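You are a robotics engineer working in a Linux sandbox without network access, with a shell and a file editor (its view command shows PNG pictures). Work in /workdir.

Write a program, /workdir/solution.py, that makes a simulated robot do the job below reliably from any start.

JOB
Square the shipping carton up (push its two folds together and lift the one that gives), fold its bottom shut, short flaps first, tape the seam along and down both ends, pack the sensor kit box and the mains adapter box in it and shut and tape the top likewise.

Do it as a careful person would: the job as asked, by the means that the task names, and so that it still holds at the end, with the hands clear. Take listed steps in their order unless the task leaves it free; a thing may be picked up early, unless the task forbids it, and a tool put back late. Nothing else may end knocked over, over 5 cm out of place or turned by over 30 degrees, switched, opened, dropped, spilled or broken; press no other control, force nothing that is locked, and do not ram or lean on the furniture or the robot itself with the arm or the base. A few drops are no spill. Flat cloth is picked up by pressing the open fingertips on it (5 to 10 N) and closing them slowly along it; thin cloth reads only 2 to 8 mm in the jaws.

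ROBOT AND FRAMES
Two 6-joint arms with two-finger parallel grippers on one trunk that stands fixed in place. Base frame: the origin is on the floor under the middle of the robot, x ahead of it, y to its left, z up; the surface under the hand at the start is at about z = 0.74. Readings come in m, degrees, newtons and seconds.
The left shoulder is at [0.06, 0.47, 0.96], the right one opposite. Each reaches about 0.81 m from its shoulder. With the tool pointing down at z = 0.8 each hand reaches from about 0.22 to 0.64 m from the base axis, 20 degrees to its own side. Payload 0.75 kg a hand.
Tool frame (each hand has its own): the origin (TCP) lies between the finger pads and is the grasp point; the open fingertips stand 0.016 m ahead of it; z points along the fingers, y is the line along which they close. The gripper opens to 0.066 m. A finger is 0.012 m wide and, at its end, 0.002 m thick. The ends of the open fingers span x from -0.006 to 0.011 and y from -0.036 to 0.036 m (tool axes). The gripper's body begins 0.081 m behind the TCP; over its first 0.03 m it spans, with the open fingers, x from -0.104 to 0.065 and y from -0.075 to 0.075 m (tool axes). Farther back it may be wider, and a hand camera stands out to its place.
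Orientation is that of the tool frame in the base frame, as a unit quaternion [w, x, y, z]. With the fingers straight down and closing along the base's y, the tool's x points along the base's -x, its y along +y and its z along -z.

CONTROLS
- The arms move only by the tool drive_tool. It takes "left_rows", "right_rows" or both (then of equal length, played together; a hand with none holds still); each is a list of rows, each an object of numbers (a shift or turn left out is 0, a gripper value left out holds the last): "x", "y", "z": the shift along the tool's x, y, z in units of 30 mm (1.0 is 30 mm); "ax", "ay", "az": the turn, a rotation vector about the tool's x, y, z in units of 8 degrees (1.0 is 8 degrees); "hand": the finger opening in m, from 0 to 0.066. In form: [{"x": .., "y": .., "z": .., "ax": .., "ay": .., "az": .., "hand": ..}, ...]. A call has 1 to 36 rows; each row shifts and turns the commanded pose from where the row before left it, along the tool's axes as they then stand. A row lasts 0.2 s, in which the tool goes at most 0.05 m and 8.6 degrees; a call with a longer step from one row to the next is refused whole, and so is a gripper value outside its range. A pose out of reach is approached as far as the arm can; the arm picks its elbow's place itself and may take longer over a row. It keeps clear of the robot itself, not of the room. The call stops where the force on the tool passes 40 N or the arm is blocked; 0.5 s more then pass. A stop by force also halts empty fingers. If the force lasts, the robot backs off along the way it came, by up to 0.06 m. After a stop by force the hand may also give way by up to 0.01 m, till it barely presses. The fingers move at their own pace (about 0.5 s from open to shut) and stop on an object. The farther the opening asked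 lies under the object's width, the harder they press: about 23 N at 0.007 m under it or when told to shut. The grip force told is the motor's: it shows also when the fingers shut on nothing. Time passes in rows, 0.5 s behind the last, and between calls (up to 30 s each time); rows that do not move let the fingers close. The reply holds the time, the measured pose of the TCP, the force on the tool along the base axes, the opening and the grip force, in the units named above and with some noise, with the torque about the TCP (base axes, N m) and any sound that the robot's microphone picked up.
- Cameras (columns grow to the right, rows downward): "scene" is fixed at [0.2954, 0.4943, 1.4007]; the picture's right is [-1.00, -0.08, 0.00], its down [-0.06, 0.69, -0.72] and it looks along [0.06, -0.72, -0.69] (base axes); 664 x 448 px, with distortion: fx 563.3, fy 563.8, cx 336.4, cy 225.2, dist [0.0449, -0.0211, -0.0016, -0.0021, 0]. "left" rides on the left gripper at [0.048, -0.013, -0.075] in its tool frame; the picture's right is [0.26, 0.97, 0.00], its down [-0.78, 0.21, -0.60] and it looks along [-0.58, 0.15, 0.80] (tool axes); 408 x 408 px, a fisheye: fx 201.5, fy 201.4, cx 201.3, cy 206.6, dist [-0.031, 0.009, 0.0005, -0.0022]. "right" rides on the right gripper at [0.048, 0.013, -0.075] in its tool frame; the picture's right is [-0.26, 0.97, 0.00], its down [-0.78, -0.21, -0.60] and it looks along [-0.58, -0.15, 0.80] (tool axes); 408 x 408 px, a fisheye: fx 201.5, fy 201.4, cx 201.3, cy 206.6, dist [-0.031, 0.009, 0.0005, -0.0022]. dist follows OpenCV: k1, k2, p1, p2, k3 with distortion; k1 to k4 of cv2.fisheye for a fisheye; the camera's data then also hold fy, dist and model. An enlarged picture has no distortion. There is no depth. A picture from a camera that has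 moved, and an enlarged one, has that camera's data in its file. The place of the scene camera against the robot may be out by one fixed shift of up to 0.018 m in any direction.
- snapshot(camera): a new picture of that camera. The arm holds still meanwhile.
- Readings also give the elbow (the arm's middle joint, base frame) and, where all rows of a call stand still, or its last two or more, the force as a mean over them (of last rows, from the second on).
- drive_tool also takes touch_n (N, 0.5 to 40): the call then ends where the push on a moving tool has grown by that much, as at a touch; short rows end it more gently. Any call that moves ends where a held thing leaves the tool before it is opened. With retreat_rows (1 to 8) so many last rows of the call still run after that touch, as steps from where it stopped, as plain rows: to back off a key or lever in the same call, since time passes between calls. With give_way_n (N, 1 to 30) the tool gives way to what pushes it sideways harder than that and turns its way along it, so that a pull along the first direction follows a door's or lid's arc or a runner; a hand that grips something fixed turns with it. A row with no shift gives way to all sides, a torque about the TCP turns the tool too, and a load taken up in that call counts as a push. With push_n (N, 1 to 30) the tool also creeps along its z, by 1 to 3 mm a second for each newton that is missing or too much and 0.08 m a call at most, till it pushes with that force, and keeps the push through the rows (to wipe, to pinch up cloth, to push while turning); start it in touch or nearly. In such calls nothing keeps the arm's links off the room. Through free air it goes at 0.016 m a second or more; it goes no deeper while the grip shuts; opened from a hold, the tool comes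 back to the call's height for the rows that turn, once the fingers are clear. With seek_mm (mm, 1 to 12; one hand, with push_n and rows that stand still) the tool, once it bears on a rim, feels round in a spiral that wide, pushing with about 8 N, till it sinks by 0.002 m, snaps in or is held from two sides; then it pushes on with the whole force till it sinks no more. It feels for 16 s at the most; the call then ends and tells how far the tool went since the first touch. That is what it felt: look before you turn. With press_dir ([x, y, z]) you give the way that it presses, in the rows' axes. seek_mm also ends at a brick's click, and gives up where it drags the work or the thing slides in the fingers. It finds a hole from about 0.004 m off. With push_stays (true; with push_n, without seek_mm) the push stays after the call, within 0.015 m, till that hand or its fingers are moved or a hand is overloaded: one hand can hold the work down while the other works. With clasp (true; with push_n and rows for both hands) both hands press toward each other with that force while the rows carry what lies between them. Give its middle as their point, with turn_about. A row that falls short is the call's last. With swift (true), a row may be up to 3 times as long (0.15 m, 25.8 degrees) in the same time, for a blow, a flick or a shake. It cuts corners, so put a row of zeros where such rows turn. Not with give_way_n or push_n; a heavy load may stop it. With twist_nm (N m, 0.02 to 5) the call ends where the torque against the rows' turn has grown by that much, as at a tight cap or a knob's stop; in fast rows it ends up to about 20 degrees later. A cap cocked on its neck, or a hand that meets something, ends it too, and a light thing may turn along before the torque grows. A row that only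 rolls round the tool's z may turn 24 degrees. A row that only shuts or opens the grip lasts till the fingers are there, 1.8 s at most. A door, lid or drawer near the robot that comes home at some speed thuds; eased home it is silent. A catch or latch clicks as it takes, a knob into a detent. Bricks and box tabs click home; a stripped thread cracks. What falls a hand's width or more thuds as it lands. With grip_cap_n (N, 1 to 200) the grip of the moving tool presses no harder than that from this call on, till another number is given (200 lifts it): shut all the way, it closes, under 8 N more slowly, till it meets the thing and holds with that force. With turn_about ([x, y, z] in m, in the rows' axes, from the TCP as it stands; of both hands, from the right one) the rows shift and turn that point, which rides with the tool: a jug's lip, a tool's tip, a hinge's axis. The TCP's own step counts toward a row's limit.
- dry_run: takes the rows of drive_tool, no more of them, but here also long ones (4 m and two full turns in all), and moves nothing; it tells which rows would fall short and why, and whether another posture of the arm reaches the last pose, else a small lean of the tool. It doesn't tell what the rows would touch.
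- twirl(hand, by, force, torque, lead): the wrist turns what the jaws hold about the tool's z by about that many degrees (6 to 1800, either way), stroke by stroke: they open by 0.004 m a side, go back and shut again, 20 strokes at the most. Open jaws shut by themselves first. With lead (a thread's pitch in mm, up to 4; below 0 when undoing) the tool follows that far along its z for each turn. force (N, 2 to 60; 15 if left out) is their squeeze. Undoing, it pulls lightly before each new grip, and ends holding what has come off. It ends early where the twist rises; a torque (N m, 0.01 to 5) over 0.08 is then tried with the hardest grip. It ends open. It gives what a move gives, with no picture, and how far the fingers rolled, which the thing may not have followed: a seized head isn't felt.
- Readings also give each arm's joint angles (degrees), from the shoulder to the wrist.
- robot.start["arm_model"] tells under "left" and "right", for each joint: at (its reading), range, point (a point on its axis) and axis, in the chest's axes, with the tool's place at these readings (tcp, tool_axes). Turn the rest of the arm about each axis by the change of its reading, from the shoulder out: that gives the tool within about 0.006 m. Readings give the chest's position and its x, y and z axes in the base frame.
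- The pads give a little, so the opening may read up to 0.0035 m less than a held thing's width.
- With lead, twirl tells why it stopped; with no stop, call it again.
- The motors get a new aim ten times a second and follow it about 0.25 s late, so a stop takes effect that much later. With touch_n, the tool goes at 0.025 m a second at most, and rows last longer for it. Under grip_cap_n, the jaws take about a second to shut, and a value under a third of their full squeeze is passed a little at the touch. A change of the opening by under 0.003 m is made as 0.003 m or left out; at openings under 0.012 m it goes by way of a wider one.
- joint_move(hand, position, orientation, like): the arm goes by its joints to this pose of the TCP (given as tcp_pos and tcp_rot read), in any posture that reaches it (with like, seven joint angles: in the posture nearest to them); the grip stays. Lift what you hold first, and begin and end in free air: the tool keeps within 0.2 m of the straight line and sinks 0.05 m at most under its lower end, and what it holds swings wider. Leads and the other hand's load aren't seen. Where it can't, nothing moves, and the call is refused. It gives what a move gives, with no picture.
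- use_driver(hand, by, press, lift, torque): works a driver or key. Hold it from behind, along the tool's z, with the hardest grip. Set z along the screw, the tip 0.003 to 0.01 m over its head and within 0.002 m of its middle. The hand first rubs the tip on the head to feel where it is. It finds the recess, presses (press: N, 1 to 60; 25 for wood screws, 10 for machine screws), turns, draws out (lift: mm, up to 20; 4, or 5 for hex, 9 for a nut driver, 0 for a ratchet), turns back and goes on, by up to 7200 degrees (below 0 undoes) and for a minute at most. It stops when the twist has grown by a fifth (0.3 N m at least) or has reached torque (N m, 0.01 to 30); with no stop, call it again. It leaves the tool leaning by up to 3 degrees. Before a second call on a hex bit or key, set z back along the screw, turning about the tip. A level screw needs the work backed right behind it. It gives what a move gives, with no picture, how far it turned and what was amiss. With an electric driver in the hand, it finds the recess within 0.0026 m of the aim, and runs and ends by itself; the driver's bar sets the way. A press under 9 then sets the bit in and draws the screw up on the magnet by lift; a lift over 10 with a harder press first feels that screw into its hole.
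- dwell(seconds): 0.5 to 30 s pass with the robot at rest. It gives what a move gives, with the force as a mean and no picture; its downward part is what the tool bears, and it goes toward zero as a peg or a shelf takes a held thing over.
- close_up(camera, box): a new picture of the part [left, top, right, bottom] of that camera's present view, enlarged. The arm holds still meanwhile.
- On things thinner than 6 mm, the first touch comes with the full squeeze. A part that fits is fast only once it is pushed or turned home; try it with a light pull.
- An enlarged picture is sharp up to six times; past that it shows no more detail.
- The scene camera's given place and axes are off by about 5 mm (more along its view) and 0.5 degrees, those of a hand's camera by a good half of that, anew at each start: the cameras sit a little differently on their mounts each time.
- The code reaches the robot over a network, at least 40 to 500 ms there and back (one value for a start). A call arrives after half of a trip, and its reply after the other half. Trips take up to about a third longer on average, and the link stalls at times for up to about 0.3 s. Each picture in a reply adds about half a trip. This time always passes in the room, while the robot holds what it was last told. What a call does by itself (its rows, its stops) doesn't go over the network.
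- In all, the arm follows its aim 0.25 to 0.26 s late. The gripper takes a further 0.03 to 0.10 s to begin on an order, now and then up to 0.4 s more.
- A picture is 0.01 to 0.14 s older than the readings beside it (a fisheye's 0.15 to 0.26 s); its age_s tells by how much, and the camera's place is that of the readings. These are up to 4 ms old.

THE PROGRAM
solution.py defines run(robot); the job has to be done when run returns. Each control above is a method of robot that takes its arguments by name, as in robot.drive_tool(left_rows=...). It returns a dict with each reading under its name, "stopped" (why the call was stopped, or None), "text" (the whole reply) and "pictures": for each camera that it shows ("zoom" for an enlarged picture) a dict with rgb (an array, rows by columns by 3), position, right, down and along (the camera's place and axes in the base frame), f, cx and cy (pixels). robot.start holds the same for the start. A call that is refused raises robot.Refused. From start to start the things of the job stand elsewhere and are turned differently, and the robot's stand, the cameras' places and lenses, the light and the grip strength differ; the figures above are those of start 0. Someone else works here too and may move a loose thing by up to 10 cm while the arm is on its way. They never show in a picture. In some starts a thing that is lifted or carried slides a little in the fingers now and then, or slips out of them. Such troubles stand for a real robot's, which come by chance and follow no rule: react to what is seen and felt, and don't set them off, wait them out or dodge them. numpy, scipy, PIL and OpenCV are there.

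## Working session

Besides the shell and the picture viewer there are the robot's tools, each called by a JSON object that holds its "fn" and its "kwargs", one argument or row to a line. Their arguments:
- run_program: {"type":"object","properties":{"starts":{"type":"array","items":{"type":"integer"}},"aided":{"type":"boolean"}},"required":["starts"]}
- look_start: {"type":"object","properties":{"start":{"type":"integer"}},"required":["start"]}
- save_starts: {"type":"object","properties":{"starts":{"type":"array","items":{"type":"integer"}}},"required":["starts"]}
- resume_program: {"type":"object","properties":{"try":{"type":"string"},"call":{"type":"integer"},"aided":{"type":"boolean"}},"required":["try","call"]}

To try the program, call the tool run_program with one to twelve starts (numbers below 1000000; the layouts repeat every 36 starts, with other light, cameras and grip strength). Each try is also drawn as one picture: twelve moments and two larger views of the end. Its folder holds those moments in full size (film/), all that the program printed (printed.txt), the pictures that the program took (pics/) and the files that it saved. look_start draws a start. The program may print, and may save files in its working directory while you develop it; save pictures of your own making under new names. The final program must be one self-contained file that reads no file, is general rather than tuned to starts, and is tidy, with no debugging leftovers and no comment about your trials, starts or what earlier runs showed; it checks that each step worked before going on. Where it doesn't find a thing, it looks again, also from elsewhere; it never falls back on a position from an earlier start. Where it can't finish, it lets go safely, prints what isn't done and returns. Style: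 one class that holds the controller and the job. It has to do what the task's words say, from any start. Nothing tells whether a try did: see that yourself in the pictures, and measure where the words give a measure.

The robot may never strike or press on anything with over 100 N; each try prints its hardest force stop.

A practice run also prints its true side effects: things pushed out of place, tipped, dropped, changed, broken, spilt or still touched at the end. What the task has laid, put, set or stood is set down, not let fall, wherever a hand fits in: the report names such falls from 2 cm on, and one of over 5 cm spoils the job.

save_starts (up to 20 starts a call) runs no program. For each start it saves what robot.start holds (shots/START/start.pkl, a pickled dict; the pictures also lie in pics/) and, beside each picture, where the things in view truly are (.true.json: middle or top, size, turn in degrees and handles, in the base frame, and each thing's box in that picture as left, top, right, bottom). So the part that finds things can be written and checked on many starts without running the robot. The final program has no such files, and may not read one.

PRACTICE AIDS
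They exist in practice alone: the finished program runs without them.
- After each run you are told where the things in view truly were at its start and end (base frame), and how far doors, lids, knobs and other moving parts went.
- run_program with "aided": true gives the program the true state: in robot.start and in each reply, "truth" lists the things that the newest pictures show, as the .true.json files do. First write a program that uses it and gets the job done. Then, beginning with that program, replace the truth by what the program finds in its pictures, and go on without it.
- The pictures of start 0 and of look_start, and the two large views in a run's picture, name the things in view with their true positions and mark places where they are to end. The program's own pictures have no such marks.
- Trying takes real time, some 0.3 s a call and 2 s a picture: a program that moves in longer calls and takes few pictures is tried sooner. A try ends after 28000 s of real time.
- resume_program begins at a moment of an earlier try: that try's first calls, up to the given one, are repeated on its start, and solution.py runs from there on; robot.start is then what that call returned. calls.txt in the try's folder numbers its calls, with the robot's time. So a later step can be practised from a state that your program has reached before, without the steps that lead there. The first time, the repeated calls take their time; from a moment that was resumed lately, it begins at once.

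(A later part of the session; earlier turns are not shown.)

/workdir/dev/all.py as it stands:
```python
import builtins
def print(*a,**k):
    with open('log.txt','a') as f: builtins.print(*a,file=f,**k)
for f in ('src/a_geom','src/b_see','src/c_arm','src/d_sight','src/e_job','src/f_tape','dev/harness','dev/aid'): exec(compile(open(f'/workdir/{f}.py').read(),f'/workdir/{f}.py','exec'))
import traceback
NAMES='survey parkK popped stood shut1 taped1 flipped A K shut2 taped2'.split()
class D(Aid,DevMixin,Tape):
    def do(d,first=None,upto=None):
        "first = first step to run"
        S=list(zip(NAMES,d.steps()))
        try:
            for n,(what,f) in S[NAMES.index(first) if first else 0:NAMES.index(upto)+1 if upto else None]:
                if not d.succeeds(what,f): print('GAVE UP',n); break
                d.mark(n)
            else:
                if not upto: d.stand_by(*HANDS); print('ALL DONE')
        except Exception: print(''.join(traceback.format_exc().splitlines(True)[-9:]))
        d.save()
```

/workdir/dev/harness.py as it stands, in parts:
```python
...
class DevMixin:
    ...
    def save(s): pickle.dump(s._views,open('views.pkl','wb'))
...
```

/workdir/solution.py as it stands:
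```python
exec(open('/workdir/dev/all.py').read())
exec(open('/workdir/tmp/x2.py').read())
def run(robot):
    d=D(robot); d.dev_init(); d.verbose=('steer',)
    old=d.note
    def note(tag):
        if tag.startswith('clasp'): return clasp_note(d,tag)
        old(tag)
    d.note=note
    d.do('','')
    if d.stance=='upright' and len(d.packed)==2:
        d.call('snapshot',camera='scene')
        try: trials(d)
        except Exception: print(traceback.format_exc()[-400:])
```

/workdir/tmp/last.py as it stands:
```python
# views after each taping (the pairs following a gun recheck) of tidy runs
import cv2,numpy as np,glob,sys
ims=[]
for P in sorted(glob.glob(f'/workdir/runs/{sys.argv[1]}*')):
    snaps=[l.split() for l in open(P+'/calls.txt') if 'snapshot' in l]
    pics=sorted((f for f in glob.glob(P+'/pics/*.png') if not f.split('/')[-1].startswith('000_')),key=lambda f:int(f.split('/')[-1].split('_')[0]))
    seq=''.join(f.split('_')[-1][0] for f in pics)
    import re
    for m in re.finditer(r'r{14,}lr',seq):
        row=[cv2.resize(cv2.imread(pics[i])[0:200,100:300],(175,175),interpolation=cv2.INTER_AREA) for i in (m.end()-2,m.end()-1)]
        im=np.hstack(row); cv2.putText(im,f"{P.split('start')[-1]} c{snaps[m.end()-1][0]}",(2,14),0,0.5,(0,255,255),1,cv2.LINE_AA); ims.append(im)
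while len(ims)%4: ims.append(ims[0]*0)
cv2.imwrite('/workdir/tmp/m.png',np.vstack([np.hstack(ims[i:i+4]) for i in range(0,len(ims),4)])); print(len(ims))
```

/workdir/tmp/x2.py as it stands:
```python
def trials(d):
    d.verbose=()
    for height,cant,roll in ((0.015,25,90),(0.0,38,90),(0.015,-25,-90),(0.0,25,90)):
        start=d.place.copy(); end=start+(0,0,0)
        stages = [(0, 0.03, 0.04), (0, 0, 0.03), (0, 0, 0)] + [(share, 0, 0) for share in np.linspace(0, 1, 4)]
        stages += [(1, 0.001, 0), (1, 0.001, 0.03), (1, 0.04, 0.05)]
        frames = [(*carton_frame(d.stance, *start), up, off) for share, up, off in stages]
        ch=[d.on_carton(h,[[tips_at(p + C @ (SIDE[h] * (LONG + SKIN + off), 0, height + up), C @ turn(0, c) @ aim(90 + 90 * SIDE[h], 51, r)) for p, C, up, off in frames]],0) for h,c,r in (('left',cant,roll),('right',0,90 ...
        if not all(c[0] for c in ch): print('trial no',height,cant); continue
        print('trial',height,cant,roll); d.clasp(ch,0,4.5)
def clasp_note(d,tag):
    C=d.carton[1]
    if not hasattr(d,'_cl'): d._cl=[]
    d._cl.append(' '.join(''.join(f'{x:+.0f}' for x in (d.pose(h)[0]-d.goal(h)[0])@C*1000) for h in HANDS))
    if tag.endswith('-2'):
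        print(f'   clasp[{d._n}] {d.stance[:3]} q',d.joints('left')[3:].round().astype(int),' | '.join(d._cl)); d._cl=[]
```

View /workdir/runs/124_start174/film.png

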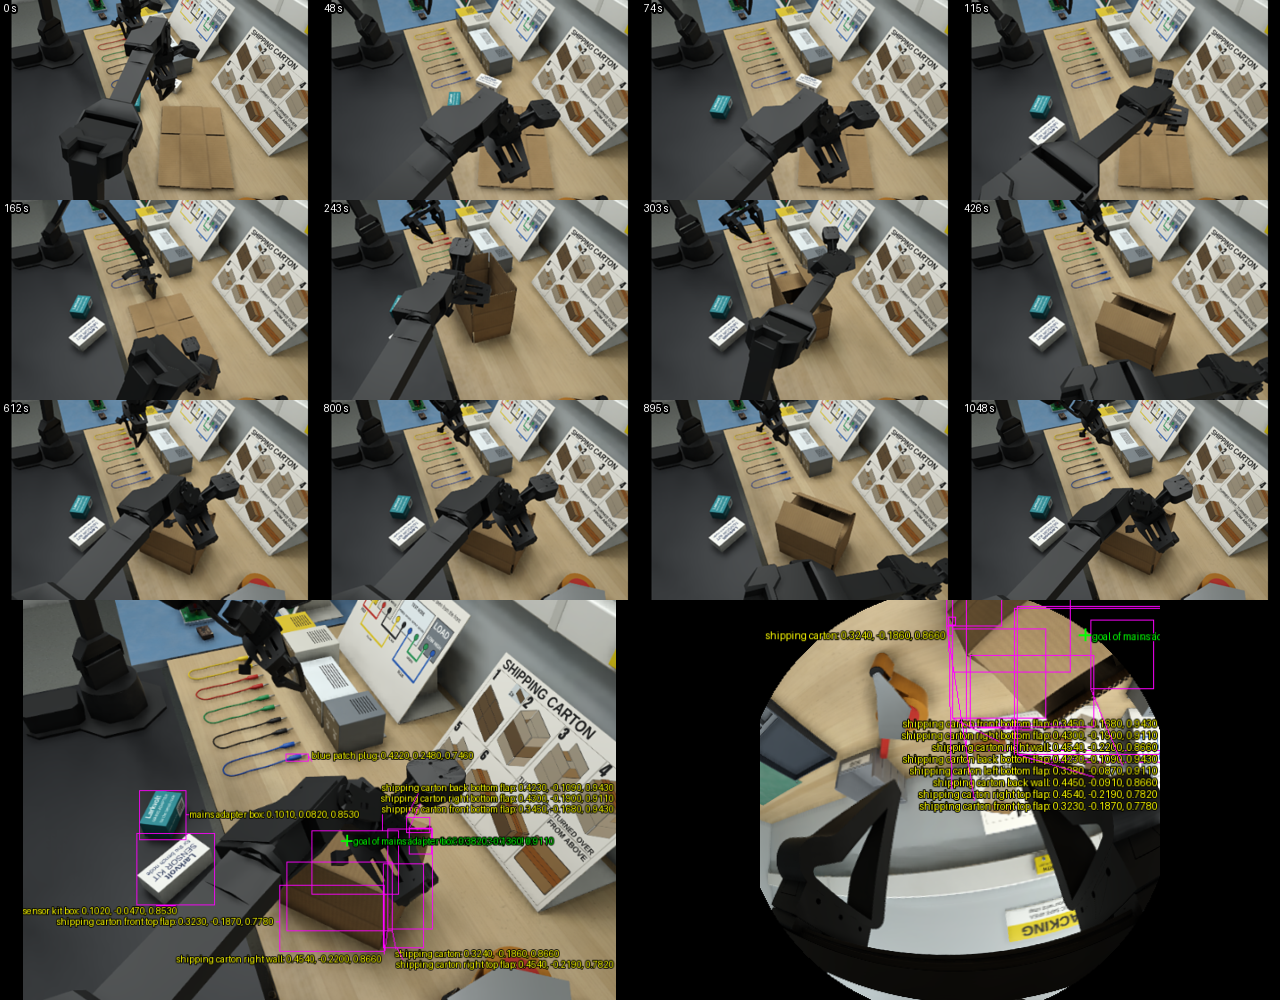

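```bash
cd /workdir && python - <<'E'
from PIL import Image
import glob
n=[211,227,233,234,246,248,255,257,264,266,273,275]
im=Image.new('RGB',(4*340,3*340))
for k,i in enumerate(n):
    f=glob.glob(f'runs/124_start174/pics/{i:03d}_*.png')[0]
    im.paste(Image.open(f).resize((340,340)),(k%4*340,k//4*340))
im.save('tmp/m.png')
E
sed -n '/    def find/,/    def stand_by/p' src/d_sight.py; sed -n '/    def locate/,/    def note_place/p' src/d_sight.py
```

```text
    def find(self, name, views=(), enough=0.48):
        """Find a thing in the views at hand, or else in new ones from elsewhere."""
        for pitches in (None, (92, 66), (80, 55)):
            if pitches:
                views = self.overview("left", pitches) + self.overview("right", pitches)
            for floor in (TABLE, DECK) if name in BOXES else (TABLE,):
                if views and (values := self.search(name, views, floor, enough)) is not None:
                    return self.note_place(name, values, floor)
        raise Trouble(f"can't find the {name}")

    def recheck(self, name, views, enough=0.55):
        """Look for a thing where it was, or else all over the table; tell by how much its place has changed."""
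        before, yaw = self.things[name]
        floor = DECK if before[2] > DECK else TABLE
        values, quality = self.locate(views, self.shape_of(name, floor, self.lie), (*before[:2], yaw), (0.008, 0.008, 4))
        if 'DRAW' in globals(): print('   recheck', name, values, round(quality, 2))
        if quality > enough:
            self.note_place(name, values, floor)
        else:
            self.find(name, views)
        centre, now = self.things[name]
        return np.linalg.norm(centre - before) + 0.001 * abs(wrap(now - yaw))

    # ---- getting ready

    def calibrate(self, views):
        """Find the joints' offsets from how the flat carton shows in one view after another."""
        scatter = None
        for view in views:
            view, quality = self.placed(view), 0
            if scatter is not None:
                values, narrowed, quality = self.fit([view], pack_shape, place, scatter, (30, 14, 7, 4))
            if quality < 0.38 and (guess := self.search(PACK, [view], enough=0.3)) is not None:
                fresh = block_diag(np.diag([0.04, 0.04, 8]) ** 2, self.doubt)
                values, narrowed, quality = self.fit([view], pack_shape, guess, fresh)
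            if 'LOUD' in globals(): print('   calib', view['hand'], round(quality, 2), values if quality else '')
            if quality >= 0.38:
                place, scatter, self.doubt = values[:3], narrowed, narrowed[3:, 3:]
                self.note_place(PACK, place)
                for hand, change in zip(HANDS, values[3:].reshape(2, 6)):
                    self.offset[hand] = self.offset[hand] + change
                    self.target[hand] = self.target[hand] + change

    def map_table(self, views):
        """Find the table's near edge and what else stands on the table."""
        matches, sights = zip(*(chart(view, "table", TABLE) for view in views))
        free = np.any([cv2.medianBlur(match.astype(np.float32), 5) > 0.38 for match in matches], 0)
        seen = np.any(sights, 0)
        share = free.sum(1) / np.maximum(seen.sum(1), 20)
        self.edge = GRID[np.argmax(share > 0.5), 0, 0]
        other = seen & ~free & (GRID[..., 0] > self.edge + 0.02)
        for name in (KIT, ADAPTER, GUN, "handle"):
            other &= gap_to(self.solids[name], GRID + Z * (TABLE + 0.02)) > (0.012 if name in BOXES else 0.03)
        tall = cv2.morphologyEx(other.astype(np.uint8), cv2.MORPH_OPEN, np.ones((9, 9), np.uint8)) > 0
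        fronts = np.where(tall, GRID[..., 0], 1.0).min(0)
        first = 0
        for j in range(1, len(fronts) + 1):
            if j == len(fronts) or np.ptp(fronts[first:j + 1]) > 0.02:
                x, (y0, y1) = fronts[first:j].min(), GRID[0, [first, j - 1], 1]
                if x < self.edge + 0.5:
                    self.solids[f"clutter {j}"] = block((x + 0.2, (y0 + y1) / 2, TABLE), (0.43, y1 - y0 + 0.03, 0.26))
                first = j
        self.solids["back"] = block((self.edge + 0.65, 0, TABLE), (0.3, 1.6, 0.62))
        del self.solids["unknown"]

    def survey(self):
        views = {}
        for hand in HANDS if self.tips("right")[1] < -0.15 else HANDS[::-1]:
            self.mount[hand] = np.zeros(3)
            views[hand] = self.overview(hand)
            view = dict(views[hand][-1], robot=(np.zeros((0, 3)), np.zeros(0)))
            p, R = self.pose(hand)
            error = align([view], finger_shape(p, R), np.zeros(6), np.diag([0.25] * 3 + [0.003] * 3) ** 2, (14, 6, 3))[0]
            self.mount[hand] = error[3:] @ R - 0.002 * Z
        views = [self.placed(view) for view in views["right"] + views["left"]]
        self.find(PACK, views, 0.3)
        for hand, attitudes in (("right", [(80, 70, 0), (60, 52, 90)]), ("left", [(-45, 68, 0), (-90, 55, 0), (-90, 52, 90)])):
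            for yaw, pitch, roll in attitudes:
                others = [(yaw * share, pitch - lower, roll) for lower in (0, 10, 20) for share in (1, 0.7, 0.45)]
                with suppress(Trouble):
                    views.append(self.watch(hand, self.things[PACK][0], others, 0.24))
            self.stand_by(hand)
        self.calibrate(views)
        views = [self.placed(view) for view in views]
        for name in (GUN, KIT, ADAPTER):
            self.find(name, views[:4])
        self.map_table(views)

    def stand_by(self, *hands):
    def locate(self, views, shape, guess, spread):
        """A shape's values near a guess, and the share of its outline that shows there."""
        values, _, quality = self.fit(views, shape, guess, block_diag(np.diag(spread) ** 2, self.doubt))
        return values[:-12], quality

    def shape_of(self, name, floor, lie):
        if name == GUN:
            axes, height = LIES[lie]
            return lambda v: gun_shape(vec(v[0], v[1], TABLE + height), turn(2, v[2]) @ axes)
        if name == PACK:
            return pack_shape
        return box_shape(name, floor, carton_shape(self.stance)(self.carton_state()[1])[0] if self.stance == "upright" else ())

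    def search(self, name, views, floor=TABLE, enough=0.48):
        """Where on the table or the deck a thing shows in some views; None if it doesn't."""
        best, merit = None, 0
        for guess, score in candidates(views, name, floor):
            for end, lie in product((0,) if name in BOXES else (0, 180), LIES if name == GUN else [self.lie]):
                values, quality = self.locate(views, self.shape_of(name, floor, lie), guess + (0, 0, end), (0.012, 0.012, 5))
                if 'LOUD' in globals(): print('   search', name, lie, values, round(score, 2), round(quality, 2))
                on_deck = gap_to(self.solids["deck"], vec(*values[:2], DECK - 0.01)) < 0
                if on_deck == (floor == DECK) and score > 0.12 and quality > enough and score * quality ** 2 > merit:
                    best, merit, self.lie = values, score * quality ** 2, lie
        return best

    def note_place(self, name, values, floor=TABLE):
```

View /workdir/tmp/m.png

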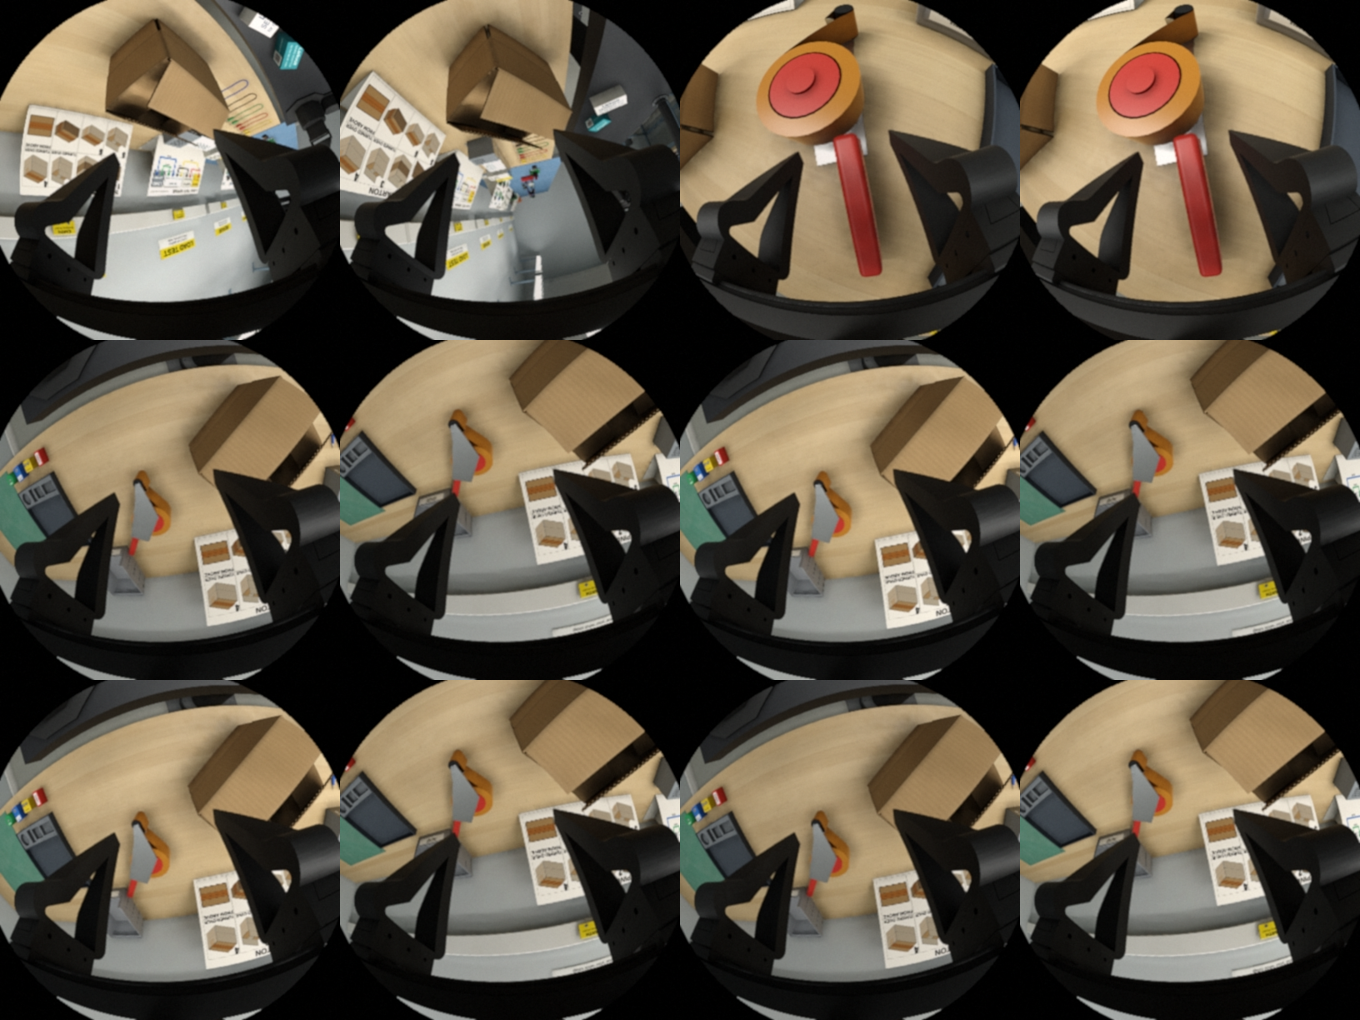

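```bash
cd /workdir && python build.py && python tmp/lint.py; wc -l solution.py; ls src; python tmp/last.py 124_
```

```text
1965 lines; longest 144
attr undefined set() never read set() clash set()
not in init set()
1965 solution.py
a_geom.py
b_see.py
c_arm.py
d_sight.py
e_job.py
f_tape.py
24
```

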